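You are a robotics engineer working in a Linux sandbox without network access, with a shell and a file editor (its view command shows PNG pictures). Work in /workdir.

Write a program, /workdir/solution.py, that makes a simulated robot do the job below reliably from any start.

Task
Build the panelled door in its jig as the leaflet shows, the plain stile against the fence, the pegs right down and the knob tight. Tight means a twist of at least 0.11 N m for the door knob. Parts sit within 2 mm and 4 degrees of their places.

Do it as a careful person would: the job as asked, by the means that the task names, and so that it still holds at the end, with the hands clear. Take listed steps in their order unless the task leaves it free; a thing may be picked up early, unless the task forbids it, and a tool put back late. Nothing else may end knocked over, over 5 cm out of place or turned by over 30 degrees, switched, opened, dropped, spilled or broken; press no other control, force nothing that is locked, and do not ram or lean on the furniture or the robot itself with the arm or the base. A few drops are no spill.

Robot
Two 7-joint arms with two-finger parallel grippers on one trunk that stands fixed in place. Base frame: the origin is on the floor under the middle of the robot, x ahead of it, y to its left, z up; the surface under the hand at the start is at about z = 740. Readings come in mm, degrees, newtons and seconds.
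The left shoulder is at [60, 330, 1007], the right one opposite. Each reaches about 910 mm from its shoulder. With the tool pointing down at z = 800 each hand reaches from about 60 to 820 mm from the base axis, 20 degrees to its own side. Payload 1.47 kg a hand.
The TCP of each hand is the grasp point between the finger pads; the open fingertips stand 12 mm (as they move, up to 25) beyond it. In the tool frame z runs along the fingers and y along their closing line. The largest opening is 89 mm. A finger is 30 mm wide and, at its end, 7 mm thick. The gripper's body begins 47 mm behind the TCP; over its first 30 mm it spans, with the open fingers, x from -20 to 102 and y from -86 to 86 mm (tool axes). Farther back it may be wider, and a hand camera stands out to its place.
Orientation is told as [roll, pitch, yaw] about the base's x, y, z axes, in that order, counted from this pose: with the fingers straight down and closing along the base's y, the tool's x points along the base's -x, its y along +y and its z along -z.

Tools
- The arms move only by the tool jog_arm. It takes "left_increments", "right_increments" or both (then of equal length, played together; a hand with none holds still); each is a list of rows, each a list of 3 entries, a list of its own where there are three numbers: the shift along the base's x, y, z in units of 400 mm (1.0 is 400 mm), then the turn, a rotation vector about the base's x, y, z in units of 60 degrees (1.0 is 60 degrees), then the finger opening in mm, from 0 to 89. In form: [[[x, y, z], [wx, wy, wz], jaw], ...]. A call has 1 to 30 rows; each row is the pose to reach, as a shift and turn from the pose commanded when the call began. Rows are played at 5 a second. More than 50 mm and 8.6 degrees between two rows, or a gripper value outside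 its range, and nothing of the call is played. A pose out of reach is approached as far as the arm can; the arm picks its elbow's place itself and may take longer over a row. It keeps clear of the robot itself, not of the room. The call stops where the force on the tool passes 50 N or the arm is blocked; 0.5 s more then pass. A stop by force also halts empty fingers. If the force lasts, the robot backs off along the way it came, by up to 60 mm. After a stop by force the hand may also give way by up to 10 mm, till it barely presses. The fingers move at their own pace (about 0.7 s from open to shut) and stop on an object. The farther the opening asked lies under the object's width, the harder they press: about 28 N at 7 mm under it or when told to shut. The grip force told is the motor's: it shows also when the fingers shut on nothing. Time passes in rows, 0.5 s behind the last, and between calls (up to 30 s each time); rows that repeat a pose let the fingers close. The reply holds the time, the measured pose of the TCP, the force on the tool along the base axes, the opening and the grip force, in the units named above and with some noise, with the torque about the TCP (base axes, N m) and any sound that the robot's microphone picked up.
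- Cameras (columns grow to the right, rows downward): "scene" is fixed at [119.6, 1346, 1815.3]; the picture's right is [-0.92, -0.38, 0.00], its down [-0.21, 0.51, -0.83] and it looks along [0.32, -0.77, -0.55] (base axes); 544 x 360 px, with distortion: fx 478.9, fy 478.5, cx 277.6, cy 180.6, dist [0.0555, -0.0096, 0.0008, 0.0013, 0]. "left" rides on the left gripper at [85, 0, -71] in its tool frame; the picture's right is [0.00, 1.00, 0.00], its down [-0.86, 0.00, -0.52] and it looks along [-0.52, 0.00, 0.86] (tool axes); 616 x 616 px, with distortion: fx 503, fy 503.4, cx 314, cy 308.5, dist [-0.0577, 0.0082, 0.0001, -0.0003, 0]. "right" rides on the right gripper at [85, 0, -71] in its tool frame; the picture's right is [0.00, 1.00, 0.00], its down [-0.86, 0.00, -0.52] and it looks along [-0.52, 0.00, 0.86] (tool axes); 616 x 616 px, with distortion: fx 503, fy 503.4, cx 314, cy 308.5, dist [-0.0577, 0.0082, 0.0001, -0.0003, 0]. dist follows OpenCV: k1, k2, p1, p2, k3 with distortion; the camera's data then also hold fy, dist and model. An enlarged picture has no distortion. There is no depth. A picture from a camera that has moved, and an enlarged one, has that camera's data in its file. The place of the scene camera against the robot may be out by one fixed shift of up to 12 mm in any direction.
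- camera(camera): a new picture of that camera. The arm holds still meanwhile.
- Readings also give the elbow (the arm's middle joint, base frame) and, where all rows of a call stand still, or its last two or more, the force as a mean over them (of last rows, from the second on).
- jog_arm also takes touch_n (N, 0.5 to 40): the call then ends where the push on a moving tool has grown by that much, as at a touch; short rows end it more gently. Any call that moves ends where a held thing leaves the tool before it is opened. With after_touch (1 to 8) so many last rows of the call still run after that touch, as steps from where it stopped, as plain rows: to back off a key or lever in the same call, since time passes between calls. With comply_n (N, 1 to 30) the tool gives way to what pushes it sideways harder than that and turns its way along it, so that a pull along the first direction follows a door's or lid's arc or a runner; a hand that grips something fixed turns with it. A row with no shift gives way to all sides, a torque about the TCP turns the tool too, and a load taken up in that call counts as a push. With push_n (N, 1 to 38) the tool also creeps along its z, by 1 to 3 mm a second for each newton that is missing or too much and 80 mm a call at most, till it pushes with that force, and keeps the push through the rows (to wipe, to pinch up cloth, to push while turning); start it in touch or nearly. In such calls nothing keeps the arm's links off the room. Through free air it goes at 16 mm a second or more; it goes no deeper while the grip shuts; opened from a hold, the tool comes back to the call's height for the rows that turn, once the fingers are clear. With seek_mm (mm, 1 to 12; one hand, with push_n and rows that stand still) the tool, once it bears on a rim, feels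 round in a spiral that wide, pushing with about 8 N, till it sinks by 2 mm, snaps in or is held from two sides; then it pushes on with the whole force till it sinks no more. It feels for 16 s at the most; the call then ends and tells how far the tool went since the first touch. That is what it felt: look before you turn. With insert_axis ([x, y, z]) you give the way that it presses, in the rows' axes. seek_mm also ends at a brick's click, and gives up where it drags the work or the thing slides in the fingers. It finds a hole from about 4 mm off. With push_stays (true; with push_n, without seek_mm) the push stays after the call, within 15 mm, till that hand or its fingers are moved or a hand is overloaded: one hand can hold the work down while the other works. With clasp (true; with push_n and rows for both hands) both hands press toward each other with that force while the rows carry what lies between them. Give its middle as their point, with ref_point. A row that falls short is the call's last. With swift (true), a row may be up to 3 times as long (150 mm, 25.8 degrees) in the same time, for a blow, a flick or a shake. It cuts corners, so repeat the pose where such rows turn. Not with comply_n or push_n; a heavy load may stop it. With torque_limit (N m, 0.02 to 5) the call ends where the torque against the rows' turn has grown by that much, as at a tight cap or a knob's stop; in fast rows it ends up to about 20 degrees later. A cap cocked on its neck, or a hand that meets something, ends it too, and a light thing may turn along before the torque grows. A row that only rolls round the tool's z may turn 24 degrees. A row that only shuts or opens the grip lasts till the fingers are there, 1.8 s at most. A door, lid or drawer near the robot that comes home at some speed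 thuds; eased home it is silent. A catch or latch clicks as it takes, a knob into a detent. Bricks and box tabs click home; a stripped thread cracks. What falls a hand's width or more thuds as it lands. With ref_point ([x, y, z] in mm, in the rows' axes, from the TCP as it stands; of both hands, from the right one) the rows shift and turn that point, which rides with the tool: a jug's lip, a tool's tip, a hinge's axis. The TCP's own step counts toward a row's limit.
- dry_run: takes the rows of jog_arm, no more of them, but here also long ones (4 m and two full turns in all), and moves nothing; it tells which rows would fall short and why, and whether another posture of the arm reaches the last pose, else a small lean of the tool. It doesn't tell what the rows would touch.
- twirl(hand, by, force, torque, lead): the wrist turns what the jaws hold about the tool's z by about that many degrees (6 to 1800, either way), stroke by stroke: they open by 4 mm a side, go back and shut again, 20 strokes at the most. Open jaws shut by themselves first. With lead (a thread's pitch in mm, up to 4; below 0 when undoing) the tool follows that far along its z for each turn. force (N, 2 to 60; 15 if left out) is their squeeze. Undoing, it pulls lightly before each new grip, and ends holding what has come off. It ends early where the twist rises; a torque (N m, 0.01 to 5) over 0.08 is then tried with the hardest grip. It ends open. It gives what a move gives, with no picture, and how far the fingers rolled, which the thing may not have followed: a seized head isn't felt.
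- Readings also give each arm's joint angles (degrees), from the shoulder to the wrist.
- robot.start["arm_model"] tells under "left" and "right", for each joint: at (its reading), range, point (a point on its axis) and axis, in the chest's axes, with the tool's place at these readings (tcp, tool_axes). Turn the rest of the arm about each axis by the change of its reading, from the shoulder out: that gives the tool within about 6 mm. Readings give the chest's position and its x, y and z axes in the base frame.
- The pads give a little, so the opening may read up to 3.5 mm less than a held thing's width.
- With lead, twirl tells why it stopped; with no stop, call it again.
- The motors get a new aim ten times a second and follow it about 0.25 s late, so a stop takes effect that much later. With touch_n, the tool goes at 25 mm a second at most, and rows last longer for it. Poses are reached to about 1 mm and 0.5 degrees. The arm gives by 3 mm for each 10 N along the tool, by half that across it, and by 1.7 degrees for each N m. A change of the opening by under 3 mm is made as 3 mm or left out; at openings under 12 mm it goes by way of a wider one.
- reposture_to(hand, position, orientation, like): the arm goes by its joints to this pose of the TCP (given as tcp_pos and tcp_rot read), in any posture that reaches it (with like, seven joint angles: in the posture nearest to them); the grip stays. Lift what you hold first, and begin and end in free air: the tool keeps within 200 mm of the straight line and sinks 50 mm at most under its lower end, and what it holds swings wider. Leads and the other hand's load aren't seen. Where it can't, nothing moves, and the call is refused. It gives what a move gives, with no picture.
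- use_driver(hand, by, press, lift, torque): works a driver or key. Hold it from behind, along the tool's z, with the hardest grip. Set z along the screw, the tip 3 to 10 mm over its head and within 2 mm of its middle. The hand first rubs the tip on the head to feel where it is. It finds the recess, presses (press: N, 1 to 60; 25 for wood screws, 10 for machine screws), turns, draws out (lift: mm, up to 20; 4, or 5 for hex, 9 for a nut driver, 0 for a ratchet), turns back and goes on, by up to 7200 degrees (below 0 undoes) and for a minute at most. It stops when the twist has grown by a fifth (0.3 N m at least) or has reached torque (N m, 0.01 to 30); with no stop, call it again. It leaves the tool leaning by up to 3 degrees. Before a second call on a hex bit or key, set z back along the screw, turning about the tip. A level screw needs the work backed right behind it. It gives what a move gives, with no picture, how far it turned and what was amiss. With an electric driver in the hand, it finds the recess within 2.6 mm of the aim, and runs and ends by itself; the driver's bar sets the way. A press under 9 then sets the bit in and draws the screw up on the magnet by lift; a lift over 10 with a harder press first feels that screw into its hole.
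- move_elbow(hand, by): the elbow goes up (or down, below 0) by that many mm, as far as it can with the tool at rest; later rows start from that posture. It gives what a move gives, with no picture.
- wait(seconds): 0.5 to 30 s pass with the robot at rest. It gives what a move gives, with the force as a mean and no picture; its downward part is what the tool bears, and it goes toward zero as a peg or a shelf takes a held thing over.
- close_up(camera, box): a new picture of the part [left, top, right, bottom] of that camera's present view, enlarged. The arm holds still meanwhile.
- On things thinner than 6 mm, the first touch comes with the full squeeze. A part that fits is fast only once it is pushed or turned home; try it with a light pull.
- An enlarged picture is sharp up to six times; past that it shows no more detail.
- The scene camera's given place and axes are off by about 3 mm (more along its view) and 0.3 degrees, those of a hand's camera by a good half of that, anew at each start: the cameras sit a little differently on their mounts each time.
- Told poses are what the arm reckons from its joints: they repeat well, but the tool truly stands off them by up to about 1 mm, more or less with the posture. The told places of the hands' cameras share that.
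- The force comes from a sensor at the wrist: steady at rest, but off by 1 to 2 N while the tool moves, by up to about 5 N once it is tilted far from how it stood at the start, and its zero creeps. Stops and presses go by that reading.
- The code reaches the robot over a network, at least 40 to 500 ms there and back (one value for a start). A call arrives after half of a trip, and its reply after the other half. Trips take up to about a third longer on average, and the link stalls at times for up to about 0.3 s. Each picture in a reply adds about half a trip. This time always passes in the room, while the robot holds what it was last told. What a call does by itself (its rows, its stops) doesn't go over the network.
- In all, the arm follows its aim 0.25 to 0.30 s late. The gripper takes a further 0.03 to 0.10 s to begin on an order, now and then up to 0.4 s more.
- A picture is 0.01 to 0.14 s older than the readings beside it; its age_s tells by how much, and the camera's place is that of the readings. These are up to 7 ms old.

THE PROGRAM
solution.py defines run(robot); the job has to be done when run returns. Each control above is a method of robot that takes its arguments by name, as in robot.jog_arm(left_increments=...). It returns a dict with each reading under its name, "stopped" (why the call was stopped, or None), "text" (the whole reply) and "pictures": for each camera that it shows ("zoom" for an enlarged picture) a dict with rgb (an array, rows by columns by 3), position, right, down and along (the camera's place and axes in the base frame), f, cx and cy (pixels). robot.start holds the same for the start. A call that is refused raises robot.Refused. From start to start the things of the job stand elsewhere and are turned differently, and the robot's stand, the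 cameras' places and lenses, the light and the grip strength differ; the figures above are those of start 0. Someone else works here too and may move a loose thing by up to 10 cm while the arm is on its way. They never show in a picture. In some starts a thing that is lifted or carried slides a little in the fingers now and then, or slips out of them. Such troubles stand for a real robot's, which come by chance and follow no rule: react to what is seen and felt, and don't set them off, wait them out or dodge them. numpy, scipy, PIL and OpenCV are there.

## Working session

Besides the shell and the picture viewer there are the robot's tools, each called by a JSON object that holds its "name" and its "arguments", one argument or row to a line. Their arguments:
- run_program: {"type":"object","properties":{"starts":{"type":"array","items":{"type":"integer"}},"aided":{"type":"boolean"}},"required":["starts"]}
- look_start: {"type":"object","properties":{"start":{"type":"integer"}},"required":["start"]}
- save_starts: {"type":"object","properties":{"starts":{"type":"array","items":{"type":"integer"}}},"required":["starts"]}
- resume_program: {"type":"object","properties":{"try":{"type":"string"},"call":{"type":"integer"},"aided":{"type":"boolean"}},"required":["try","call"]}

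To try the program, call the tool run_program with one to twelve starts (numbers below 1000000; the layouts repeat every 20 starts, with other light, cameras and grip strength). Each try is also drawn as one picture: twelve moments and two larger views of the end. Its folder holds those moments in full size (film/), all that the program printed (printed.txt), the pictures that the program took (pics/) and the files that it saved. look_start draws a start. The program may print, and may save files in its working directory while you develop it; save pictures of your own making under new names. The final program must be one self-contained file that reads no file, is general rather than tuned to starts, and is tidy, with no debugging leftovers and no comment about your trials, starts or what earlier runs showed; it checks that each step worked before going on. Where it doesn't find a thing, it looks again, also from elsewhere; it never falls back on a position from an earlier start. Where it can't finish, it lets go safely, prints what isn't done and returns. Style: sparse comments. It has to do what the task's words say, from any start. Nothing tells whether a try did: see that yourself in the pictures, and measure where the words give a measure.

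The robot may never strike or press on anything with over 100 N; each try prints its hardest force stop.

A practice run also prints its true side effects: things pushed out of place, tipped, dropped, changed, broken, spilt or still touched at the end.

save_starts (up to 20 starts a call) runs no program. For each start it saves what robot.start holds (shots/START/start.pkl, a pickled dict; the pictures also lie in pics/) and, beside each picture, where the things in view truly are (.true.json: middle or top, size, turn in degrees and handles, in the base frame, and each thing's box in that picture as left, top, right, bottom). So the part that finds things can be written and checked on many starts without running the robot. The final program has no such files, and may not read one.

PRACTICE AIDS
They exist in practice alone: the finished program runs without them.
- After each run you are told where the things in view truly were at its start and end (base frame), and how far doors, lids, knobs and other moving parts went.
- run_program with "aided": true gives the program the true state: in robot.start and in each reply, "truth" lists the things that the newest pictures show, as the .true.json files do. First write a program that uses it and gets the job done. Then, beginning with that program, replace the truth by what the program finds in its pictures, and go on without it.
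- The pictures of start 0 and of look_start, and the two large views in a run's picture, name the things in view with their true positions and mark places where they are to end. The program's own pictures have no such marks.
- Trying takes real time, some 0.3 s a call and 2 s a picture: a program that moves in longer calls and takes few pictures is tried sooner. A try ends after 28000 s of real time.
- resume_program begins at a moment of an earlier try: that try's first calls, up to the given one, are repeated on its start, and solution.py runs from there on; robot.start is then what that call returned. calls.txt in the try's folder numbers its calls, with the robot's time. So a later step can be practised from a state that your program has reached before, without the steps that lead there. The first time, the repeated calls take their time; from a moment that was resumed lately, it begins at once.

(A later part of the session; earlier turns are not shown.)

```bash
cd /workdir && cat dev/s3_arm.py dev/s4_bench.py
```

```text
# ---------------------------------------------------------------- arms

WRIST_RANGE = (125.0, 630.0)


class Hand:
    def __init__(self, robot, side):
        self.robot, self.side = robot, side
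        self.sign = 1 if side == 'left' else -1
        chest = Pose(robot.start['chest position'], np.array(robot.start['chest axes']).T)
        self.shoulder = chest(robot.start['arm_model'][side]['point'][0])
        self.read(robot.start)
        self.aim, self.jaw = self.pose, OPEN
        self.held = self.grip = None
        self.parked = False
        view = View(robot.start['pictures'][side], self.pose, self.gap)
        self.first_views, self.green = [view], view.green
        self.mount = find_mount(self.first_views)

    def look(self):
        view = View(self.robot.camera(camera=self.side)['pictures'][self.side], self.pose, self.gap, self.mount, self.green)
        self.green = view.green
        if len(self.first_views) < 4 and self.gap > OPEN - 1:
            self.first_views.append(view)
            self.mount = find_mount(self.first_views)
        return view

    def read(self, reply):
        key = self.side + '_'
        self.pose = Pose(reply[key + 'tcp_pos'], turn(*reply[key + 'tcp_rot'][::-1]))
        self.force = np.array(reply[key + 'contact_force'])
        self.moment = np.array(reply[key + 'moment'])
        self.gap = reply[key + 'finger_gap']
        self.squeeze = reply[key + 'gripper_force']
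        self.joints = reply[key + 'joint angles']
        self.reply = reply

    def stretch(self, pose):
        """The distance from shoulder to wrist, and the last joint's angle counted from its end."""
        axis = pose.R[:, 2]
        d = pose.p + 247 * axis - self.shoulder
        out = unit(d - (d @ axis) * axis)
        roll = np.degrees(np.arctan2(np.cross(out, pose.R[:, 0]) @ axis, out @ pose.R[:, 0]))
        return np.linalg.norm(d - 76 * out), (roll + 15 * self.sign) % 360

    def strain(self, *poses):
        """0 where the poses are easy to take one after the other, inf where they are not possible."""
        worst, last = 0.0, None
        for pose in poses:
            reach, roll = self.stretch(pose)
            if not WRIST_RANGE[0] < reach < WRIST_RANGE[1] or not 25 < roll < 335:
                return np.inf
            if last is not None and abs(roll - last) > 180:
                return np.inf
            last = roll
            worst = max(worst, max(reach - 590, 200 - reach, 0) / 40 + max(abs(roll - 180) - 115, 0) / 40)
        return worst

    def play(self, rows, **options):
        """Plays (pose, jaw) rows; returns why they were stopped, or None."""
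        self.parked = False
        for i in range(0, len(rows), 20):
            part = rows[i:i + 20]
            steps = [[((pose.p - self.aim.p) / 400).tolist(), (rotvec(pose.R @ self.aim.R.T) / 60).tolist(),
                      float(np.clip(jaw, 0, OPEN))] for pose, jaw in part]
            self.read(self.robot.jog_arm(**{self.side + '_increments': steps}, **options))
            self.aim, self.jaw = part[-1]
            stopped = self.reply['stopped']
            miss = self.pose.p - self.aim.p
            slew = rotvec(self.pose.R @ self.aim.R.T)
            loaded = np.linalg.norm(self.force) > 3
            if not stopped and (np.linalg.norm(miss) > 3 + 0.4 * np.linalg.norm(self.force)
                                or np.linalg.norm(slew) > 2.5):
                stopped = 'fell short'
            if stopped:
                self.aim = self.pose
                return stopped
            if not loaded:
                # The commanded pose is not told; keep its estimate near what is measured.
                self.aim = Pose(self.aim.p + 0.35 * miss, spin(0.35 * slew) @ self.aim.R)
        return None

    def between(self, start, goal, step, long_way=False):
        """Poses from start to goal; with long_way the yaw keeps off the last joint's end."""
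        swing = wrap(goal.yaw - start.yaw)
        if long_way:
            now = self.stretch(start)[1]
            if np.linalg.norm((start.p - self.aim.p)[:2]) < 1:
                now += 360 * round((180 + self.sign * self.joints[6] - now) / 360)
            bearing = [np.degrees(np.arctan2(*(q.p - self.shoulder)[1::-1])) for q in (start, goal)]
            guess = self.stretch(goal)[1] - now + wrap(bearing[1] - bearing[0])
            swing = guess + wrap(swing - guess)
        lean = turn(-start.yaw) @ start.R
        change = rotvec(turn(-goal.yaw) @ goal.R @ lean.T)
        angle = np.hypot(swing, np.linalg.norm(change))
        count = int(max(np.linalg.norm(goal.p - start.p) / step, angle / min(7.5, 1.5 + step / 4))) + 1
        return [Pose(start.p + f * (goal.p - start.p), turn(start.yaw + f * swing) @ spin(f * change) @ lean)
                for f in np.arange(1, count + 1) / count]

    def line(self, goal, step=40.0, jaw=None, hold=0, **options):
        jaw = self.jaw if jaw is None else jaw
        poses = self.between(self.aim, goal, step) + [goal] * hold
        return self.play([(pose, jaw) for pose in poses], **options)

    def can_follow(self, poses):
        return all(WRIST_RANGE[0] - 5 < self.stretch(pose)[0] < WRIST_RANGE[1] + 8 for pose in poses)

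    def route(self, start, stations, step):
        poses, last = [], start
        for station in stations:
            poses += self.between(last, station, step, long_way=True)
            last = station
        return poses

    def reposture(self, goal):
        bearing = np.degrees(np.arctan2(*(goal.p - self.shoulder)[1::-1]))
        like = [-self.sign * bearing + 20, 10, -15, 110, 0, 75, self.sign * (self.stretch(goal)[1] - 180)]
        angles = Rotation.from_matrix(goal.R).as_euler('xyz', degrees=True)
        try:
            self.read(self.robot.reposture_to(hand=self.side, position=goal.p.tolist(),
                                              orientation=angles.tolist(), like=[float(a) for a in like]))
        except self.robot.Refused:
            return False
        self.aim = self.pose
        return np.linalg.norm(self.pose.p - goal.p) < 5


def eye_pose(target, yaw, slant, distance, high=0.0):
    """The hand pose whose camera looks slant degrees off the vertical, with target high degrees above its middle."""
    R = turn(yaw, LENS_TILT - slant)
    along = turn(yaw, high - slant) @ -UP
    return Pose(target - distance * along - R @ LENS, R)


BODY = np.array([(-22, 22, -86, 86, 47, 77), (-104, -60, -48, 48, 52, 100), (-90, 50, -60, 60, 77, 150),
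                 (-55, 55, -55, 55, 150, 300)], float).reshape(-1, 3, 2)


def hand_boxes(gap):
    return np.vstack([finger_boxes(gap), BODY])


def lowest(pose, boxes):
    return pose.p[2] + (boxes.mean(2) @ pose.R[2] - np.ptp(boxes, axis=2) / 2 @ np.abs(pose.R[2])).min()


class Solids:
    """The things' boxes, to keep clear of."""

    def __init__(self, things):
        self.centres = np.vstack([np.full(3, 1e5)] + [t.pose(t.shape.boxes.mean(2)) for t in things])
        self.halves = np.vstack([np.ones(3)] + [np.ptp(t.shape.boxes, axis=2) / 2 for t in things])
        self.axes = np.array([np.eye(3)] + [t.pose.R for t in things for _ in t.shape.boxes])

    def clearance(self, pose, boxes):
        """The least gap between these boxes, placed at pose, and the things'."""
        half = np.ptp(boxes, axis=2) / 2
        between = self.centres - pose(boxes.mean(2))[:, None]
        cross = np.abs(pose.R.T @ self.axes)
        mine = np.abs(between @ pose.R) - half[:, None] - np.einsum('mij,mj->mi', cross, self.halves)
        theirs = np.abs(np.einsum('nmi,mij->nmj', between, self.axes)) - self.halves - np.einsum('mij,ni->nmj', cross, half)
        return np.maximum(mine, theirs).max(2).min()


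def in_picture(pose, points):
    """The share of the points that a hand at this pose would see past its open fingers."""
    q = (pose * CAMERA).local(points)
    u, v = np.abs(q[:, 0] / q[:, 2]), q[:, 1] / q[:, 2]
    return np.mean((u < 0.56) & (np.abs(v) < 0.56) & ((v < 0.13) | (u < 0.28)))


# ---------------------------------------------------------------- looking, travelling and handling

WIDTH = {'plain stile': 36, 'knob stile': 36, 'rail': 40, 'muntin': 32, 'panel': 58, 'peg': 10, 'knob': 30}
HOVER = 55.0

# A grip is the hand's pose in the thing's frame, and the opening to come down with.
Grip = namedtuple('Grip', 'pose opening cost')
Plan = namedtuple('Plan', 'cost hand thing grip goal')


def tips_at(point, R, gap):
    """The hand pose, turned as R, that has the middle of the fingertips' ends at this point."""
    return Pose(point + tip_depth(gap) * R[:, 2], R)


def grips(thing):
    """The ways to take a thing, the best first."""
    kind, width, found = thing.kind, WIDTH[thing.kind], []
    if isinstance(thing.shape, Flat):
        reach = int(thing.shape.boxes[0, 0, 1] - 25) // 16 * 16
        levels = (2, 5, 7.5) if kind == 'panel' else (2.5, 6.5, 10.5, 14)
        for along, yaw, pitch, level in itertools.product(range(-reach, reach + 1, 16), (0, 180), (0, 10, -10, 20, -20), levels):
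            pose = tips_at(vec(along, 0, level + 16 * abs(np.sin(np.radians(pitch)))), turn(yaw, pitch), width)
            found.append((pose, (along / 55) ** 2 + abs(pitch) / 10 + (level / 7) ** 2))
    elif thing.pose.tilt < 20:
        for yaw, pitch, level in itertools.product(range(0, 360, 15), (0, 12, -12), (25, 30) if kind == 'peg' else (13,)):
            found.append((tips_at(vec(0, 0, level), turn(yaw, pitch), width), abs(pitch) / 4 + level / 5))
    else:
        # What lies is taken with a leaning hand, which can then lean the other way to stand it up.
        spot = thing.pose(vec(0, 0, 20))
        floor = lowest(thing.pose, thing.shape.boxes)
        for half, lean in itertools.product((0, 180), (0, 35, -35, 45, -45, 55, -55)):
            R = turn(thing.pose.yaw + half, lean)
            if kind == 'peg':
                corner = vec(*spot[:2], floor + 1.6) + 5 * np.sign(lean) * turn(thing.pose.yaw + half)[:, 0]
                tips = corner - 16 * np.sign(lean) * R[:, 0]
            else:
                tips = spot - 8 * R[:, 2]
                tips[2] = max(tips[2], floor + 1.6 + 16 * abs(R[2, 0]))
            found.append((thing.pose.inv() * tips_at(tips, R, width), abs(lean) / 30))
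    return sorted((Grip(pose, width + play, cost + price) for pose, cost in found for play, price in ((12, 0), (6, 1))),
                  key=lambda grip: grip.cost)


def upright(kind, point):
    """The poses of a peg or knob that stands on this point."""
    poses = [flat(*point, yaw) for yaw in range(0, 360, 30)]
    return poses + [pose * Pose((0, 0, 40), turn(0, 180)) for pose in poses if kind == 'peg']


class Bench:
    """What lies where, and the two hands that work on it."""

    def __init__(self, robot):
        self.robot = robot
        self.hands = [Hand(robot, 'left'), Hand(robot, 'right')]
        self.things, self.jig, self.last_seen = [], None, None

    def others(self, *these):
        return [thing for thing in self.things if thing not in these]

    def loose(self, *kinds):
        return [thing for thing in self.things if thing.kind in (kinds or PARTS) and not thing.built]

    def missing(self):
        return [kind for kind, count in PARTS.items() if sum(t.kind == kind for t in self.things) < count]

    # Travelling

    def clear_height(self, hand, pose, jaw):
        """The pose, raised if need be till the hand and its load pass over everything on the bench."""
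        top = max([TABLE + 30] + [t.pose(corners(np.c_[t.shape.low, t.shape.high]))[:, 2].max()
                                  for t in self.others(hand.held) if t.kind != 'leaflet'])
        under = min(lowest(pose, hand_boxes(gap)) for gap in (jaw, hand.jaw)) - 8
        if hand.held:
            under = min(under, lowest(pose * hand.grip.inv(), hand.held.shape.boxes))
        return pose.raised(max(0, top + 10 - under))

    def passes(self, hand, poses, jaw):
        tall = Solids([t for t in self.things if t.kind == 'leaflet'])
        boxes = hand_boxes(max(jaw, hand.jaw))
        return all(tall.clearance(pose, boxes) > 6 and
                   (not hand.held or tall.clearance(pose * hand.grip.inv(), hand.held.shape.boxes) > 6) for pose in poses)

    def travel(self, hand, goal, jaw=None):
        """Up, across and down to goal, round the leaflet."""
        other = self.hands[hand is self.hands[0]]
        if not other.parked and (goal.p[1] * hand.sign < 260 or other.pose.p[1] * other.sign < 150):
            self.park(other)
        self.go(hand, goal, hand.jaw if jaw is None else jaw)

    def go(self, hand, goal, jaw):
        step = 30.0 if hand.held else 45.0
        for _ in range(2):
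            up, over = (self.clear_height(hand, pose, jaw) for pose in (hand.aim, goal))
            for back_up, back_over in sorted(itertools.product((0, 70, 150, 240), repeat=2), key=sum):
                vias = [pose.shifted(-back * unit((pose.p - hand.shoulder * (1, 0.5, 0)) * (1, 0.3, 0)))
                        for pose, back in ((up, back_up), (over, back_over)) if back]
                rise = hand.between(hand.aim, up, 20.0) if up.p[2] > hand.aim.p[2] + 1 else []
                across = hand.route(up, vias + [over], step)
                if self.passes(hand, across[1:-1], jaw) and hand.can_follow(across):
                    down = hand.between(over, goal, 20.0) if over.p[2] > goal.p[2] + 1 else []
                    stopped = hand.play([(pose, hand.jaw) for pose in rise] + [(pose, jaw) for pose in across + down + [goal]])
                    break
            else:
                stopped = 'no way'
            self.check_load(hand)
            if not stopped:
                return
            log('go', hand.side, stopped, hand.pose, goal, hand.joints)
            hand.line(hand.aim.at_height(max(hand.aim.p[2], min(hand.aim.p[2] + 100, TABLE + 260))))
            hand.reposture(Pose((430, 300 * hand.sign, TABLE + 280), turn(goal.yaw)))
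            self.check_load(hand)
        raise Trouble('the %s arm cannot get there' % hand.side)

    def park(self, hand):
        self.go(hand, flat(400, 480 * hand.sign, TABLE + 300, 150 * hand.sign), OPEN)
        hand.parked = True

    def check_load(self, hand):
        if hand.held and (hand.squeeze < 5 or abs(hand.gap - WIDTH[hand.held.kind]) > 5):
            thing, hand.held = hand.held, None
            thing.pose = Pose(hand.pose.p, thing.pose.R)
            self.lose(thing, 'is no longer between the fingers')

    def lose(self, thing, how):
        self.things.remove(thing)
        self.last_seen = thing.pose.p
        raise Trouble('the %s %s' % (thing.kind, how))

    # Looking

    def look_at(self, points, hands=None, least=230.0, avoid=None):
        """A picture of the points from as nearly overhead as is easy."""
        points = np.asarray(points, float)
        centre = (points.min(0) + points.max(0)) / 2
        solids, boxes, options = Solids(self.things), hand_boxes(OPEN), []
        for hand, yaw, slant, distance in itertools.product(hands or self.hands, range(0, 360, 30), (0, 10, 22),
                                                            least * vec(1, 1.2, 1.45, 1.8)):
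            pose = eye_pose(centre, yaw, slant + 5, distance, 6)
            cost = (hand.strain(pose) + slant / 14 + distance / 90 + 25 * (1 - in_picture(pose, points))
                    + abs(hand.stretch(pose)[1] - hand.stretch(hand.aim)[1]) / 250
                    + np.linalg.norm(pose.p - hand.aim.p) / 600)
            if avoid is not None:
                cost += max(0, 110 - np.linalg.norm((pose(LENS) - avoid.eye)[:2])) / 15
            options.append((cost, len(options), hand, pose))
        for cost, _, hand, pose in sorted(options):
            if np.isfinite(cost) and solids.clearance(pose, boxes) > 15:
                self.travel(hand, pose, OPEN)
                return hand.look()
        raise Trouble('there is no way to look at that place')

    def look_down(self, x, y):
        hand = self.hands[y < 0]
        poses = [eye_pose(vec(x, y, TABLE), yaw, slant, 540) for slant in (0, 10, 20) for yaw in (180, 90 * hand.sign)]
        self.travel(hand, min(poses, key=lambda pose: hand.strain(pose) + poses.index(pose) / 2), OPEN)
        return hand.look()

    def survey(self):
        """Goes over the whole bench, row by row, till everything is found."""
        views = [hand.first_views[0] for hand in self.hands] if self.jig is None else []
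        middle = 0 if self.jig is None else self.jig.pose.p[1]
        for x in (570, 400, 720):
            views += [self.look_down(x, middle + y) for y in (480, 160, -480, -160)]
            if self.jig is None:
                self.jig = find_jig(views)
                self.things += [self.jig] if self.jig else []
            if not any(t.kind == 'leaflet' for t in self.things):
                self.things += filter(None, [find_leaflet(views)])
            if self.jig:
                self.take_in(views)
                if not self.missing():
                    return

    def take_in(self, views):
        """Brings what is known up to date with these views."""
        for thing in self.loose():
            view = best_view(views, thing)
            if share_in_view(view, thing, self.others(thing)) > 0.9:
                seen = refine(thing, view, self.things)
                if seen.fit > 0.55:
                    thing.pose = seen.pose
                else:
                    self.things.remove(thing)
        for finder, sort in ((find_flat, Flat), (find_turned, Turned)):
            kinds = [kind for kind in self.missing() if isinstance(SHAPES[kind], sort)]
            if sort is Flat and kinds and not any(t.kind == 'rack' for t in self.things):
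                kinds.append('rack')
            for thing in finder(views, kinds, self.things) if kinds else []:
                if sum(t.kind == thing.kind for t in self.things) < PARTS.get(thing.kind, thing.fit > 0.7):
                    self.things.append(thing)
                    log('found', thing, '%.2f' % thing.fit)

    def search(self, near):
        """Looks for what is missing: around that point from two sides, then everywhere."""
        around = near * (1, 1, 0) + [(x, y, TABLE + 15) for x in (-130, 0, 130) for y in (-130, 0, 130)]
        views = [self.look_at(around, least=330)]
        views.append(self.look_at(around, least=330, avoid=views[0]))
        self.take_in(views)
        if self.missing():
            self.survey()

    # Handling

    def cost_at(self, hand, pose, grip, solids):
        """How awkward it is to come down on a thing that lies at pose."""
        at = pose * grip.pose
        cost = hand.strain(at, at.raised(HOVER)) if at.tilt < 62 else np.inf
        if np.isfinite(cost):
            boxes = hand_boxes(grip.opening)
            if lowest(at, BODY) < TABLE + 12 or lowest(at, boxes) < TABLE + 1.2:
                return np.inf
            room = solids.clearance(at, boxes)
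            if room < 1.2 or min(solids.clearance(at.raised(dz), boxes) for dz in (20, HOVER)) < 1.2:
                return np.inf
            cost += max(0, 8 - solids.clearance(at.raised(6), boxes)) / 3 + max(0, 2 - room) + (at.tilt / 45) ** 2
        return cost

    def plan(self, thing, goals, hands=None):
        """The easiest way to take the thing to one of the goals."""
        solids = Solids(self.others(thing))
        best = Plan(np.inf, None, thing, None, None)
        for grip in grips(thing):
            if grip.cost >= best.cost:
                break
            for hand in hands or self.hands:
                first = grip.cost + self.cost_at(hand, thing.pose, grip, solids)
                roll = hand.stretch(thing.pose * grip.pose)[1]
                for goal in goals:
                    cost = first + abs(hand.stretch(goal * grip.pose)[1] - roll) / 250 if first < best.cost else np.inf
                    if cost < best.cost:
                        cost += self.cost_at(hand, goal, grip, solids)
                        if cost < best.cost:
                            best = Plan(cost, hand, thing, grip, goal)
        return best

    def free_spots(self, thing, near):
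        """Level places with room to spare for the thing, the nearest to that point first."""
        others = self.others(thing)
        spots = self.jig.pose([(x, y, 0) for x in range(-222, 0, 20) for y in range(-480, 481, 20)])
        round_one = isinstance(thing.shape, Turned)
        (x0, y0, _), (x1, y1, _) = thing.shape.low - 16, thing.shape.high + 16
        ground = np.array(list(itertools.product(np.linspace(x0, x1, 5 if round_one else 24), np.linspace(y0, y1, 6), [0])))
        solids = Solids([t for t in others if t is not self.jig])
        for spot in sorted(spots, key=lambda spot: np.linalg.norm(spot[:2] - near[:2])):
            for yaw in (0,) if round_one else (0, 90):
                pose = flat(*spot, self.jig.pose.yaw + yaw)
                heights = support(others, pose(ground))
                pose = pose.at_height(heights[0])
                if (np.ptp(heights) < 1 and self.jig.pose.local(pose(ground))[:, 0].min() > -275
                        and solids.clearance(pose, thing.shape.boxes) > 18):
                    yield upright(thing.kind, pose.p) if round_one else [pose, pose * flat(0, 0, 0, 180)]

    def pass_on(self, thing, goals):
        """Puts the thing where it can be taken to one of the goals."""
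        start, plans = thing.pose, []
        for near in (vec(self.jig.pose.p[0] - 222, 0), (start.p + goals[0].p) / 2, start.p):
            for spot in itertools.islice(self.free_spots(thing, near), 0, 12, 4):
                first = self.plan(thing, spot)
                if first.hand:
                    thing.pose = first.goal
                    plans.append((first.cost + self.plan(thing, goals).cost, first))
                    thing.pose = start
        cost, plan = min(plans, key=lambda pair: pair[0], default=(np.inf, None))
        if not np.isfinite(cost):
            raise Trouble('there is no way to take the %s' % thing.kind)
        self.carry(plan)

    def carry(self, plan):
        self.take(plan)
        self.set_down(plan.hand, plan.goal, plan.grip.opening)

    def take(self, plan, along=()):
        """Comes down on the thing and grips it. What the closer look corrects goes for the things along, too."""
        hand, thing, grip = plan.hand, plan.thing, plan.grip
        self.travel(hand, (thing.pose * grip.pose).raised(HOVER), OPEN)
        seen = refine(thing, hand.look(), self.things)
        shift = seen.middle - thing.middle
        log('take', thing, hand.side, 'fit %.2f' % seen.fit, shift, grip.pose, grip.opening, '%.1f' % plan.cost)
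        if seen.fit < 0.5 or np.linalg.norm(shift) > (3 if along else 7):
            self.lose(thing, 'is not where it was')
        thing.pose = seen.pose
        for other in along:
            other.pose = other.pose.shifted(shift * (1, 1, 0))
        at = thing.pose * grip.pose
        hand.line(at.raised(38), jaw=grip.opening, hold=2)
        if hand.line(at, step=5.0, touch_n=4.0) and hand.pose.p[2] > at.p[2] + 1.5:
            log('came down', hand.pose, at)
            self.lose(thing, 'was in the way of the fingers')
        hand.line(hand.aim, jaw=max(WIDTH[thing.kind] - 10, 0))
        hand.held = thing
        self.check_load(hand)
        # The fingers have centred it between them.
        seat = hand.pose.inv() * thing.pose
        hand.grip = Pose(seat.p * (1, 0, 1), grip.pose.R.T).inv()

    def release(self, hand, opening):
        thing, hand.held = hand.held, None
        thing.pose = hand.pose * hand.grip.inv()
        hand.line(hand.aim, jaw=opening, hold=1)

    def set_down(self, hand, goal, opening):
        """Lowers what the hand holds till it is borne, and lets go."""
        at = goal * hand.grip
        self.travel(hand, at.raised(12))
        stopped = hand.line(at.raised(-4), step=2.5, touch_n=3.5)
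        self.check_load(hand)
        log('set', hand.held.kind, stopped and stopped[:12], np.round(hand.pose.p - at.p, 1), hand.force)
        thing = hand.held
        self.release(hand, opening)
        thing.pose = Pose(goal.p + (hand.pose.p - at.p) * (1, 1, 0), goal.R)
        if thing.kind == 'peg':
            thing.pose = flat(*thing.middle - 20 * UP)

    def let_go(self):
        """Puts down whatever is held, and lifts the hands."""
        for hand in self.hands:
            if hand.held:
                thing = hand.held
                hand.line(hand.aim.raised(-np.clip(hand.pose.p[2] - TABLE, 0, 300)), step=5.0, touch_n=4.0)
                self.release(hand, WIDTH[thing.kind] + 10)
            elif hand.jaw < hand.gap:
                hand.line(hand.aim, jaw=hand.gap + 6)
            hand.line(self.clear_height(hand, hand.aim, hand.jaw), step=15.0)
```

```bash
cd /workdir && cat dev/s5_door.py; cat tmp/x.py; cat dev/build.sh dev/py; cat dev/data.py
```

```text
# ---------------------------------------------------------------- the door

# In the leaflet's order: the kind of part and its place (x, y, yaw) in the jig. A flat part is set down
# at x = start, slid in the fingers up to x = held_to, and pushed from there.
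Step = namedtuple('Step', 'kind x y yaw start held_to', defaults=(0, None, None))
PLAIN_STILE = Step('plain stile', -18, 0, -90, -62, -56)
RAILS = [Step('rail', -98, 110, 0, -131, -98), Step('rail', -98, -110, 180, -131, -98)]
INFILL = [Step('panel', -59, 0, 90, -222, -160), Step('muntin', -98, 0, 90, -210, -150), Step('panel', -137, 0, 90, -222, -167)]
KNOB_STILE = Step('knob stile', -178, 0, 90, -212, -207)
FRAME = [PLAIN_STILE, *RAILS, *INFILL, KNOB_STILE]
PEGS = [Step('peg', x, y) for x in (-23, -173) for y in (-109, 109)]
KNOB = Step('knob', -180, 0)
KNOB_TORQUE = 0.2


class Door(Bench):

    def __init__(self, robot):
        super().__init__(robot)
        self.done = {}

    def errors(self, part, step):
        """How far the part lies ahead of its place, to the left of it, and turned from it."""
        local = self.jig.pose.inv() * part.pose
        return local.p[0] - step.x, local.p[1] - step.y, wrap(local.yaw - step.yaw, 180 if step in INFILL else 360)

    def in_lane(self, part, step):
        ahead, aside, askew = self.errors(part, step)
        return (step.start - step.x - 110 < ahead < 3 and abs(aside) < 7 and abs(askew) < 4
                and part.pose.tilt < 1 and abs(part.pose.p[2] - TABLE - BOARD) < 2 and self.jig.pose.local(part.pose.p)[0] > -235)

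    def is_home(self, part, step, slack=0.0):
        ahead, aside, askew = self.errors(part, step)
        return self.in_lane(part, step) and ahead > -1.0 - slack and abs(aside) < 2.5 + slack and abs(askew) < 1.5 + slack

    def fixed(self):
        return [self.jig, *self.done.values()]

    def look_at_jig(self):
        """Measures the jig and the parts on it in one picture."""
        view = self.look_at(self.jig.pose([(x, y, 12) for x in (15, -100, -190, -235) for y in (-140, 0, 140)
                                           if x > -200 or not y]), least=280)
        seen = refine(self.jig, view, self.things)
        if seen.fit < 0.4:
            raise Trouble('the jig is not to be seen')
        move = seen.pose * self.jig.pose.inv()
        for thing in self.things:
            if thing is self.jig or self.on_jig(thing):
                thing.pose = move * thing.pose
        for step, part in list(self.done.items()):
            if step in FRAME and len(outline(view, part, self.others(part), False)[0]) > 25:
                seen = refine(part, view, self.things, spans=(3, 1.6, 1, 1))
                log('   built', seen.kind, np.array(self.errors(seen, step)), '%.2f' % seen.fit)
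                part.pose = seen.pose if seen.fit > 0.4 else part.pose
                if seen.fit < 0.25 or not self.is_home(part, step, slack=0.7):
                    self.done.pop(step).built = False
        self.take_in([view])
        return view

    def on_jig(self, thing, margin=0.0):
        x, y, _ = self.jig.pose.local(thing.pose(thing.shape.face)).T
        return ((-248 - margin < x) & (x < 22) & (np.abs(y) < 155)).any()

    def fetch(self, kind, goals):
        """A plan that takes one of the loose parts to a goal; or, having put one where such a plan begins, None."""
        parts = self.loose(kind)
        parts = [part for part in parts if self.on_jig(part)] or parts
        plan = min((self.plan(part, goals) for part in parts), key=lambda plan: plan.cost)
        if plan.hand:
            return plan
        parts.sort(key=lambda part: np.linalg.norm(part.pose.p - goals[0].p) - 300 * (self.plan(part, [part.pose]).hand is not None))
        log('pass on', parts[0])
        self.pass_on(parts[0], goals)
        return None

    # The frame

    def advance_part(self, step):
        part = next((part for part in self.loose(step.kind) if self.in_lane(part, step)), None)
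        if part is None:
            goals = [self.jig.pose * flat(step.start, step.y, 0, step.yaw + half) for half in (0, 180)[:1 + (step in INFILL)]]
            plan = self.fetch(step.kind, goals)
            if plan:
                self.carry(plan)
        elif self.is_home(part, step):
            log('HOME', step.kind, np.array(self.errors(part, step)))
            part.built, self.done[step] = True, part
            return
        else:
            ahead, aside, askew = self.errors(part, step)
            side = self.lane(step)
            log('lane', step.kind, np.array([ahead, aside, askew]), '%.1f' % side)
            crooked = abs(step.y + aside - side) > 0.8
            if step in RAILS or step.x + ahead < step.held_to - 2 and (step in INFILL or crooked):
                self.slide(part, step, side)
            if step not in RAILS:
                self.push(part, step)
        self.look_at_jig()

    def lane(self, step):
        """The y at which the part meets those that are already in."""
        if step is PLAIN_STILE:
            return 0.0
        stile = self.jig.pose.local(self.done[PLAIN_STILE].pose.p)[1]
        if step in RAILS:
            return stile + step.y
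        ends = np.mean([self.jig.pose.local(self.done[rail].pose(vec(-70 if rail.y > 0 else 70, 0, 0)))[1] for rail in RAILS])
        return ends if step in INFILL else np.clip(0, ends - 0.8, ends + 0.8)

    def slide(self, part, step, side):
        """Grips the part where it lies and slides it toward the fence, feeling past corners that catch."""
        local = self.jig.pose.inv() * part.pose
        yaw = local.yaw - self.errors(part, step)[2]
        plan = self.plan(part, [part.pose])
        if not plan.hand:
            raise Trouble('there is no way to grip the %s' % part.kind)
        hand = plan.hand
        self.take(plan, along=self.fixed())

        def at(x, y):
            return self.jig.pose * flat(x, y, -0.5, yaw) * hand.grip

        def reached():
            return self.jig.pose.local((hand.pose * hand.grip.inv()).p)[0]

        end = step.held_to + (3 if step in RAILS else 0)
        hand.line(at(local.p[0] - 2, side), step=2.0, touch_n=10.0)
        for attempt in range(5):
            idle = hand.moment[2]
            hand.line(at(end, side), step=3.0, touch_n=16.0 if step in RAILS else 8.0)
            self.check_load(hand)
            x = reached()
            if x > step.held_to - 2.5:
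                break
            hand.line(at(x + 3.5, side), step=2.0)
            arm = hand.pose.p - (hand.pose * hand.grip.inv()).p
            twist = hand.moment[2] - idle + np.cross(arm, hand.force)[2] / 1000
            sideways = hand.force @ self.jig.pose.R[:, 1]
            log('  caught', '%.1f %.1f' % (x, reached()), hand.force, '%.2f' % twist)
            hand.line(at(x - 4, side), step=2.0)
            if step in INFILL and abs(twist) > 0.1:
                side -= 1.0 * np.sign(twist)
            elif step in RAILS and abs(sideways) > 1.5:
                side += 1.0 * np.sign(sideways)
            else:
                side += (1.3, -2.6, 3.9, -5.2, 2.6)[attempt]
            hand.line(at(x - 4, side), step=2.0)
        log('slid', part.kind, '%.1f' % reached(), hand.force)
        hand.line(Pose(hand.pose.p, hand.aim.R))
        self.release(hand, plan.grip.opening)
        local = self.jig.pose.inv() * part.pose
        part.pose = self.jig.pose * flat(*local.p[:2], 0, yaw)
        if local.p[0] < step.held_to - 3:
            raise Trouble('the %s does not slide in' % part.kind)

    def push(self, part, step):
        """Pushes the part home with both fingers, wide apart, so that it stays square."""
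        half = WIDTH[part.kind] / 2
        rear = self.jig.pose.local(part.pose([(x, y, 0) for x in (-55, 55) for y in (-half, half)]))[:, 0].min()
        # The panels and the muntin have play in their grooves, so only the first of them is pushed to a stop.
        firm = step not in INFILL[1:]

        def behind(x, yaw, pitch):
            R = turn(0, -pitch) @ turn(yaw)
            return self.jig.pose * tips_at(vec(x, 0, 2) + 14.8 * (2 * R[2, 0] * np.sign(R[2, 0]) * UP - turn(0, -pitch)[:, 0]), R, OPEN)

        solids, options = Solids(self.others(part)), []
        for hand, yaw, pitch in itertools.product(self.hands, (0, 180), (0, 8, 16)):
            first, last = behind(rear - 7, yaw, pitch), behind(step.x - half + 9 * firm, yaw, pitch)
            room = min(solids.clearance(pose, hand_boxes(OPEN)) for pose in (first, behind(step.x - half - 2, yaw, pitch), first.raised(30)))
            cost = hand.strain(first, last) + pitch / 6 + np.linalg.norm(first.p - hand.aim.p) / 800
            options.append((cost if room > 1.2 else np.inf, len(options), hand, first, last))
        cost, _, hand, first, last = min(options)
        if not np.isfinite(cost):
            raise Trouble('there is no way to push the %s' % part.kind)
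        self.travel(hand, first.raised(24), OPEN)
        if hand.line(first, step=5.0, touch_n=4.0) and hand.pose.p[2] > first.p[2] + 2:
            self.lose(part, 'was in the way of the fingers')
        stopped = hand.line(last, step=4.0, touch_n=14.0)
        short = (last.p - hand.pose.p) @ self.jig.pose.R[:, 0] - 9 * firm
        log('pushed', part.kind, hand.side, '%.1f' % short, hand.force, stopped and stopped[:10])
        hand.line(Pose(hand.pose.p - 5 * self.jig.pose.R[:, 0], hand.aim.R), step=3.0)
        local = self.jig.pose.inv() * part.pose
        part.pose = self.jig.pose * flat(step.x - max(short, 0), local.p[1], 0, local.yaw - self.errors(part, step)[2])

    # Pegs and knob

    def seat(self, step):
        """The stile that takes this peg or the knob, and the point of it on which that comes to stand."""
        stile = self.done[PLAIN_STILE if step.x > -100 else KNOB_STILE]
        points = [vec(0, 2, 18)] if step is KNOB else [vec(x, y, 0) for x, y, _ in stile.shape.holes]
        return stile, min(points, key=lambda point: abs(self.jig.pose.local(stile.pose(point))[1] - step.y))

    def bring(self, step, lift):
        """Takes a peg or the knob, and holds it lift mm over its seat, as a close look shows that."""
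        stile, point = self.seat(step)
        goals = upright(step.kind, stile.pose(point))[:12]
        standing = [part for part in self.loose(step.kind) if part.pose.tilt < 20]
        if len(standing) < len(self.loose(step.kind)):
            lying = next(part for part in self.loose(step.kind) if part not in standing)
            if self.on_jig(lying) or not standing:
                self.pass_on(lying, goals)
                return None
        plan = self.fetch(step.kind, goals)
        if plan:
            hand, thing = plan.hand, plan.thing
            self.take(plan)
            self.travel(hand, (plan.goal * hand.grip).raised(lift + 24))
            view = hand.look()
            thing.pose = hand.pose * hand.grip.inv()
            seen = refine(stile, view, self.things, SHIFT, spans=(3, 1.6, 1, 1))
            held = refine(thing, view, self.things, vec(0.7, 0.05, 4, 0.005, 3, 0.005), frame=hand.pose.R)
            log('over', step.kind, 'stile', seen.pose.p - stile.pose.p, '%.2f' % seen.fit, 'held', hand.pose.R.T @ (held.pose.p - thing.pose.p), '%.1f %.2f' % (held.pose.tilt, held.fit))
            plan = plan._replace(goal=Pose(seen.pose(point), plan.goal.R))
        return plan

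    def advance_peg(self, step):
        plan = self.bring(step, 18)
        if not plan:
            return
        hand, peg = plan.hand, plan.thing
        home = plan.goal * hand.grip
        hand.line(home.raised(22), step=6.0, hold=1)
        for dz in (18, 16, 14, 12, 10, 8, 6, 4, 2, 0, -2, -4):
            hand.line(home.raised(dz), step=3)
            log('  in', dz, hand.pose.p - home.p, hand.force)
            if hand.force[2] > 12:
                break
        hand.line(Pose(hand.pose.p, hand.aim.R))
        self.release(hand, 22)
        peg.built, self.done[step] = True, peg

    def advance_knob(self, step):
        plan = self.bring(step, 12)
        if not plan:
            return
        hand, knob = plan.hand, plan.thing
        home = plan.goal * hand.grip
        hand.line(home.raised(16), step=6.0, hold=1)
        stopped = hand.line(home, step=2.0, touch_n=4.0)
        log('knob on', stopped, hand.pose.p - home.p, hand.force)
        for _ in range(3):
            hand.read(self.robot.twirl(hand=hand.side, by=1800, force=15, torque=KNOB_TORQUE, lead=1.0))
            log(hand.reply['text'], hand.pose.p - home.p)
        hand.aim, hand.jaw, hand.held = hand.pose, hand.gap, None
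        knob.built, self.done[step] = True, knob

    def build(self):
        self.survey()
        tries = Counter()
        for _ in range(200):
            step = next((step for step in [*FRAME, *PEGS, KNOB] if step not in self.done), None)
            if step is None:
                break
            tries[step] += 1
            if tries[step] > 12:
                raise GiveUp('the %s will not go in' % step.kind)
            try:
                if self.missing():
                    self.search(self.jig.pose(vec(-110, 0, 0)) if self.last_seen is None else self.last_seen)
                    if not self.loose(step.kind):
                        raise GiveUp('no %s is to be found' % step.kind)
                (self.advance_part if step in FRAME else self.advance_peg if step in PEGS else self.advance_knob)(step)
            except Trouble as why:
                log('TROUBLE', why)
                self.let_go()
        self.look_at_jig()
        for hand in self.hands:
            self.park(hand)


def run(robot):
    Door(robot).build()


def log(*a):
    print(*a)
np.set_printoptions(suppress=True, precision=1)
#!/bin/bash
cd /workdir; cat dev/s[0-9]*.py > dev/all.py; cat dev/all.py "$@" > solution.py
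#!/bin/bash
cd /workdir; PYTHONPATH=/workdir/dev:$PYTHONPATH OMP_NUM_THREADS=1 OPENBLAS_NUM_THREADS=1 python3 "$@"
import sys,glob,pickle,json; sys.path.insert(0,'/workdir/dev')
from all import *
np.set_printoptions(suppress=True,precision=2,linewidth=200)
def surveys():
    for f in sorted(glob.glob('/workdir/runs/00[89]_start*/survey.pkl')):
        yield int(f.split('start')[1].split('/')[0]),pickle.load(open(f,'rb'))
def truth_things(truths):
    seen={}
    for tr in truths:
        for t in tr or []: seen[(t['name'],tuple(t['centre']))]=t
    out=[]
    for t in seen.values():
        n=t['name'].replace('door ','').replace('walnut ','')
        if n=='leaflet': continue
        yaw=t['yaw']+(-90 if n=='rail' else 0); c=t['centre']
        th=Thing(n,flat(c[0],c[1],t['foot_top_z'][0],yaw))
        if n=='peg' and t['tilt']>45: R=turn(yaw,90); th.pose=Pose(vec(*c)-R@vec(0,0,20),R)
        out.append(th)
    return out
def draw(view,things,k=1,others=()):
    im=cv2.resize(view.image.astype(np.uint8),None,fx=k,fy=k,interpolation=cv2.INTER_CUBIC)[:,:,::-1].copy()
    for t in things:
        _,px,_=outline(view,t,[o for o in others if o is not t],True)
        for u,v in (px+0.5)*k-0.5: cv2.circle(im,(int(round(u*8)),int(round(v*8))),8,(255,0,255),-1,cv2.LINE_AA,3)
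        u,v=view.project(t.middle)*k
        if len(px): cv2.putText(im,'%s %.2f'%(t.kind,t.fit),(int(u)-30,int(v)),0,0.4,(255,255,0),1)
    return im
def mkview(x,m=None): return View(x['pic'],Pose(x['p'],x['R']),x['gap'],m)
def picview(p,gap=88.8,m=None):
    ax=np.column_stack([p['right'],p['down'],p['along']]); c=Pose(p['position'],Rotation.from_matrix(ax).as_matrix())
    return View(p,c*CAMERA.inv(),gap,m)
def calviews(sv):
    out={}
    for h in ('left','right'):
        X=[x for x in sv if x['side']==h]; V=[mkview(x) for x in X]; find_mount(V)
        for x,v in zip(X,V): out[h,x['tag']]=v
    return out
```

```bash
cd /workdir && ls runs | tail -8; ls runs/015_start4 runs/015_start4/pics | head -40; grep -v "^found" runs/015_start4/printed.txt | head -90
```

```text
010_start3
011_start3
012_start3
013_start2
014_start2
014_start4
015_start2
015_start4
runs/015_start4:
calls.txt
film
film.png
pics
printed.txt
solution.py

runs/015_start4/pics:
000_left.json
000_left.png
000_right.json
000_right.png
000_scene.json
000_scene.png
007_left.json
007_left.png
009_left.json
009_left.png
012_right.json
012_right.png
016_right.json
016_right.png
020_left.json
020_left.png
032_right.json
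032_right.png
043_right.json
043_right.png
047_left.json
047_left.png
053_left.json
053_left.png
056_left.json
056_left.png
058_left.json
058_left.png
070_right.json
070_right.png
074_left.json
take plain stile (489.2, 156.5, 740.0 | yaw 6.8, tilt 0.0) left fit 1.00 [-0.8  0.2 -0. ] (0.0, 0.0, 26.9 | yaw 180.0, tilt 0.0) 48 0.4
set plain stile stopped in r [ 1.  -0.3 -0.1] [-0.4 -0.1 -0.3]
lane plain stile [-42.1   0.2   0.3] 0.0
pushed plain stile right 0.5 [-1.2 -0.3  0.7] stopped in
HOME plain stile [-0.   0.7  0. ]
take rail (543.0, 229.2, 740.0 | yaw -2.5, tilt 0.0) left fit 0.01 [-4.4 -7.   0. ] (0.0, 0.0, 26.5 | yaw 180.0, tilt 0.0) 52 0.2
TROUBLE the rail is not where it was
take rail (520.6, 182.0, 740.0 | yaw -2.5, tilt 0.0) left fit 0.92 [ 0.4 -0.6 -0. ] (0.0, 0.0, 26.5 | yaw 180.0, tilt 0.0) 52 0.2
set rail stopped in r [ 0.1 -0.4  0.2] [ 0.  -0.4  0.3]
   built plain stile [-0.   0.6  0. ] 0.75
lane rail [-32.    0.3  -0.1] 110.6
take rail (473.6, 60.5, 752.0 | yaw 0.0, tilt 0.0) left fit 0.94 [-0.7 -0.4 -0. ] (0.0, 0.0, 26.5 | yaw 180.0, tilt 0.0) 52 0.1
slid rail -98.0 [-7.1  0.6  4.6]
   built plain stile [ 0.   1.1 -0. ] 0.81
HOME rail [-0.   0.7 -0. ]
take rail (535.9, -334.6, 740.0 | yaw -179.9, tilt 0.0) right fit 0.93 [-1.2  0.1  0. ] (16.0, 0.0, 26.5 | yaw -0.0, tilt 0.0) 52 0.3
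set rail stopped in r [-0.5 -0.1  0.4] [ 0.4 -0.2  0.2]
   built plain stile [-0.  1. -0.] 0.82
   built rail [-0.   0.8  0.1] 0.99
lane rail [-32.1  -0.2  -0. ] -109.0
take rail (473.5, -159.7, 752.0 | yaw -179.9, tilt 0.0) left fit 0.92 [-1.  -0.7 -0. ] (0.0, 0.0, 26.5 | yaw -0.0, tilt 0.0) 52 0.1
slid rail -97.5 [-6.7  2.3  4.3]
   built plain stile [0.1 1.1 0. ] 0.79
   built rail [0.1 0.9 0.1] 1.00
HOME rail [ 0.5  0.5 -0. ]
take panel (537.2, -425.2, 740.0 | yaw 169.0, tilt 0.0) right fit 0.87 [0.2 1.1 0. ] (0.0, 0.0, 23.3 | yaw -0.0, tilt 0.0) 70 0.3
set panel stopped in r [ 0.4 -0.4  0.2] [ 0.1 -0.4  0. ]
   built plain stile [0. 1. 0.] 0.81
   built rail [-0.1  0.9  0.1] 0.99
   built rail [ 0.1  0.7 -0.1] 0.80
lane panel [-162.4    0.1   -0.1] 0.7
take panel (382.3, -49.5, 752.0 | yaw -90.0, tilt 0.0) right fit 1.00 [-0.8 -0.4 -0. ] (0.0, 0.0, 23.3 | yaw -0.0, tilt 0.0) 70 0.1
  caught -198.8 -194.6 [-1.3 -0.2  3.2] -0.07
slid panel -160.0 [-2.  -0.9  4.3]
pushed panel right -0.3 [-1.  -0.8  0.6] stopped in
   built plain stile [ 0.1  1.  -0. ] 0.90
   built rail [-0.3  2.5 -0.9] 0.99
   built rail [ 0.1  0.8 -0.1] 0.86
HOME panel [0. 2. 0.]
take muntin (480.7, -536.1, 740.0 | yaw 170.4, tilt 0.0) right fit 1.00 [-0.5  1.5  0. ] (0.0, 0.0, 27.2 | yaw -0.0, tilt 0.0) 44 0.3
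set muntin stopped in r [-0.2  0.1 -0.2] [-0.1 -0.1 -0.3]
   built plain stile [ 0.1  0.9 -0. ] 0.90
   built rail [-0.4  2.5 -0.9] 1.00
   built rail [ 0.1  0.7 -0.1] 0.86
   built panel [0.1 2.  0. ] 0.90
lane muntin [-111.8    0.7   -0. ] 2.2
take muntin (393.9, -49.2, 752.1 | yaw -89.9, tilt 0.0) right fit 1.00 [-0.4 -0.3  0. ] (0.0, 0.0, 27.2 | yaw -0.0, tilt 0.0) 44 0.1
  caught -196.5 -192.8 [-1.5 -0.7  4.7] -0.04
  caught -175.7 -175.2 [-6.  -2.9  5.3] 0.45
slid muntin -150.5 [-1.5 -0.5  3.9]
pushed muntin right -0.1 [-0.9 -0.3  0.7] None
   built plain stile [ 0.   0.8 -0. ] 0.90
   built rail [-0.6  2.5 -1. ] 0.99
   built rail [-0.1  0.3 -0.1] 0.91
HOME muntin [0.  2.4 0. ]
take panel (629.5, 339.3, 740.0 | yaw 19.9, tilt 0.0) left fit 1.00 [ 1.4 -0.5 -0. ] (0.0, 0.0, 23.3 | yaw 180.0, tilt 0.0) 70 0.3
set panel stopped in r [ 0.5 -0.6 -0.2] [-0.5  0.   0.2]
   built plain stile [ 0.1  1.1 -0. ] 0.92
   built rail [-0.3  2.7 -1.1] 1.00
   built rail [ 0.2  0.8 -0.1] 0.92
   built muntin [0.4 2.3 0.3] 1.00
lane panel [-83.4   0.    0.2] 2.5
take panel (383.4, -49.6, 752.1 | yaw -89.7, tilt 0.0) right fit 1.00 [-0.8 -1.   0. ] (0.0, 0.0, 23.3 | yaw -0.0, tilt 0.0) 70 0.1
slid panel -166.8 [-0.7 -0.4  0. ]
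pushed panel right -0.4 [-0.5 -0.2 -0.2] None
   built plain stile [ 0.1  1.  -0. ] 0.90
   built rail [-0.4  2.8 -1.1] 0.99
   built rail [ 0.1  0.7 -0.1] 0.98
   built muntin [0.4 2.3 0.3] 0.86
lane panel [0.  2.5 0. ] 2.4
pushed panel right -0.3 [-0.9 -0.2 -0.4] None
   built plain stile [ 0.1  1.  -0. ] 0.92
   built rail [-0.4  2.8 -1.1] 0.99
   built rail [ 0.1  0.8 -0.1] 1.00
   built muntin [0.6 2.3 0.2] 0.84
lane panel [0.  2.5 0. ] 2.5
pushed panel right 0.2 [-0.7 -0.3  0.2] None
   built plain stile [ 0.1  0.9 -0. ] 0.88
   built rail [-0.5  2.7 -1.1] 0.99
   built rail [ 0.2  0.7 -0. ] 0.98
   built muntin [0.6 2.2 0.2] 0.83
lane panel [-0.2  2.5  0. ] 2.3
pushed panel right -0.2 [-0.4 -0.3  0.1] None
   built plain stile [ 0.1  0.9 -0. ] 0.89
   built rail [-0.4  2.7 -1.1] 1.00
   built rail [ 0.2  0.7 -0.1] 0.98
   built muntin [0.6 2.2 0.2] 0.85
lane panel [0.  2.5 0. ] 2.4
pushed panel right -0.1 [-0.9  0.   0.1] None
   built plain stile [ 0.1  1.  -0. ] 0.90
```

```bash
cd /workdir && grep -v "^found" runs/015_start2/printed.txt | head -110
```

```text
take plain stile (619.7, 257.4, 740.0 | yaw -179.2, tilt 0.0) left fit 1.00 [-0.1 -0.5  0. ] (0.0, 0.0, 26.9 | yaw -0.0, tilt 0.0) 48 1.0
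set plain stile stopped in r [ 0.4 -0.4 -0.3] [ 0.1 -0.1 -0.1]
lane plain stile [-43.8  -0.4  -0. ] 0.0
pushed plain stile left -0.0 [-1.  -0.2  0.5] stopped in
HOME plain stile [ 0.1 -0.6 -0. ]
take rail (612.8, 352.5, 740.0 | yaw -9.4, tilt 0.0) left fit 0.93 [ 0.2 -0.4 -0. ] (0.0, 0.0, 26.5 | yaw 180.0, tilt 0.0) 52 0.2
set rail stopped in r [-0.1 -0.2  0.1] [-0.4 -0.2  0.3]
   built plain stile [ 0.1 -0.7 -0. ] 0.85
lane rail [-32.1  -0.1  -0.2] 109.3
take rail (573.4, 159.2, 752.0 | yaw -0.3, tilt 0.0) left fit 0.97 [-0.8  0.4  0. ] (0.0, 0.0, 26.5 | yaw 180.0, tilt 0.0) 52 0.1
slid rail -97.3 [-5.3  0.4  3.3]
   built plain stile [ 0.1 -0.8 -0. ] 0.88
HOME rail [ 0.7 -1.2  0. ]
take rail (654.0, -233.2, 740.0 | yaw 178.1, tilt 0.0) right fit 0.97 [ 0.6 -0.3  0. ] (0.0, 0.0, 26.5 | yaw -0.0, tilt 0.0) 52 0.2
set rail stopped in r [0.5 0.3 0.3] [ 0.1  0.  -0.1]
   built plain stile [-0.  -1.2 -0. ] 0.64
   built rail [ 0.6 -1.1 -0.2] 1.00
lane rail [-32.4   0.1  -0.4] -111.2
take rail (572.1, -60.4, 752.0 | yaw 179.6, tilt 0.0) left fit 0.94 [ 0.2 -0.1 -0. ] (0.0, 0.0, 26.5 | yaw -0.0, tilt 0.0) 52 0.1
slid rail -97.6 [-7.   2.9  4.1]
   built plain stile [ 0.  -0.8 -0.1] 0.94
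   built rail [ 0.3 -0.8 -0.1] 1.00
HOME rail [ 0.4 -1.4  0. ]
take panel (687.4, 479.7, 740.0 | yaw 166.1, tilt 0.0) left fit 1.00 [ 0.2  0.3 -0. ] (0.0, 0.0, 23.3 | yaw -0.0, tilt 0.0) 70 0.2
set panel stopped in r [-0.2 -0.2  0.3] [-0.3 -0.1 -0.4]
   built plain stile [ 0.  -0.8 -0. ] 0.93
   built rail [ 0.3 -0.7 -0.1] 0.95
   built rail [ 0.  -1.8  0.2] 0.98
lane panel [-162.8   -0.2   -0.1] -1.3
take panel (481.4, 49.1, 752.0 | yaw 89.8, tilt 0.0) left fit 1.00 [-0.2  0.3 -0. ] (0.0, 0.0, 23.3 | yaw -0.0, tilt 0.0) 70 0.1
slid panel -160.0 [-1.9 -0.2  2.5]
pushed panel left -0.6 [-1.3  0.2  0.3] stopped in
   built plain stile [ 0.1 -0.8 -0.1] 0.92
   built rail [ 0.4 -0.8 -0.1] 1.00
   built rail [-0.1 -2.1  0.5] 0.98
HOME panel [ 0.  -2.1 -0. ]
take muntin (658.9, -419.8, 740.0 | yaw 179.0, tilt 0.0) right fit 1.00 [ 0.3  0.3 -0. ] (0.0, 0.0, 27.2 | yaw -0.0, tilt 0.0) 44 0.3
set muntin stopped in r [ 0.9  0.3 -0.2] [-0.5 -0.4  2.1]
   built plain stile [ 0.  -1.1 -0. ] 0.56
   built rail [ 0.6 -1.  -0.1] 1.00
   built rail [ 0.3 -1.8  0.4] 0.97
   built panel [ 0.6 -2.1 -0. ] 1.00
lane muntin [-111.4    0.4    0.1] -1.6
take muntin (493.8, 50.1, 752.0 | yaw -89.9, tilt 0.0) right fit 1.00 [-0.1 -0.3 -0. ] (0.0, 0.0, 27.2 | yaw -0.0, tilt 0.0) 44 0.1
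  caught -174.6 -174.5 [-6.3 -1.8  3.6] -0.39
  caught -174.3 -171.1 [-0.8  1.   2.4] -0.11
  caught -174.2 -173.9 [-5.8 -2.7  5.3] 0.41
slid muntin -150.7 [-1.6  0.1  3.6]
pushed muntin right 0.1 [-0.1  0.1 -0.2] None
   built plain stile [-0.1 -1.  -0.1] 0.73
   built rail [ 0.8 -0.6  0. ] 1.00
   built rail [ 0.2 -1.7  0.5] 0.97
HOME muntin [-0.1 -0.9 -0.1]
take panel (639.8, -316.2, 740.0 | yaw 179.9, tilt 0.0) right fit 1.00 [ 0.2 -0.3 -0. ] (0.0, 0.0, 23.3 | yaw -0.0, tilt 0.0) 70 0.3
set panel stopped in r [ 0.3 -0.4 -0.2] [ 0.  -0.3  0.6]
   built plain stile [-0.1 -1.1 -0. ] 0.80
   built rail [ 0.7 -0.7  0. ] 1.00
   built rail [ 0.3 -1.7  0.5] 0.97
   built muntin [-0.1 -0.9 -0.1] 1.00
lane panel [-84.8  -0.3  -0.1] -1.5
take panel (481.1, 49.4, 752.0 | yaw -90.1, tilt 0.0) right fit 1.00 [-0.1  0.3 -0. ] (0.0, 0.0, 23.3 | yaw -0.0, tilt 0.0) 70 0.1
slid panel -166.9 [-0.2 -0.1  0.2]
pushed panel right -0.0 [-0.1 -0.1  0.1] None
   built plain stile [-0.1 -1.  -0. ] 0.62
   built rail [ 0.7 -0.5 -0. ] 0.99
   built rail [ 0.2 -1.7  0.6] 0.97
   built muntin [-0.4 -0.9 -0.7] 0.22
Traceback (most recent call last):
  File "solution.py", line 1447, in run
    Door(robot).build()
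    ~~~~~~~~~~~~~~~~~^^
  File "solution.py", line 1434, in build
    self.search(self.jig.pose(vec(-110, 0, 0)) if self.last_seen is None else self.last_seen)
    ~~~~~~~~~~~^^^^^^^^^^^^^^^^^^^^^^^^^^^^^^^^^^^^^^^^^^^^^^^^^^^^^^^^^^^^^^^^^^^^^^^^^^^^^^
  File "solution.py", line 1049, in search
    self.survey()
    ~~~~~~~~~~~^^
  File "solution.py", line 1012, in survey
    views += [self.look_down(x, middle + y) for y in (480, 160, -480, -160)]
              ~~~~~~~~~~~~~~^^^^^^^^^^^^^^^
  File "solution.py", line 1002, in look_down
    hand = self.hands[y < 0]
           ~~~~~~~~~~^^^^^^^
TypeError: list indices must be integers or slices, not numpy.bool
```

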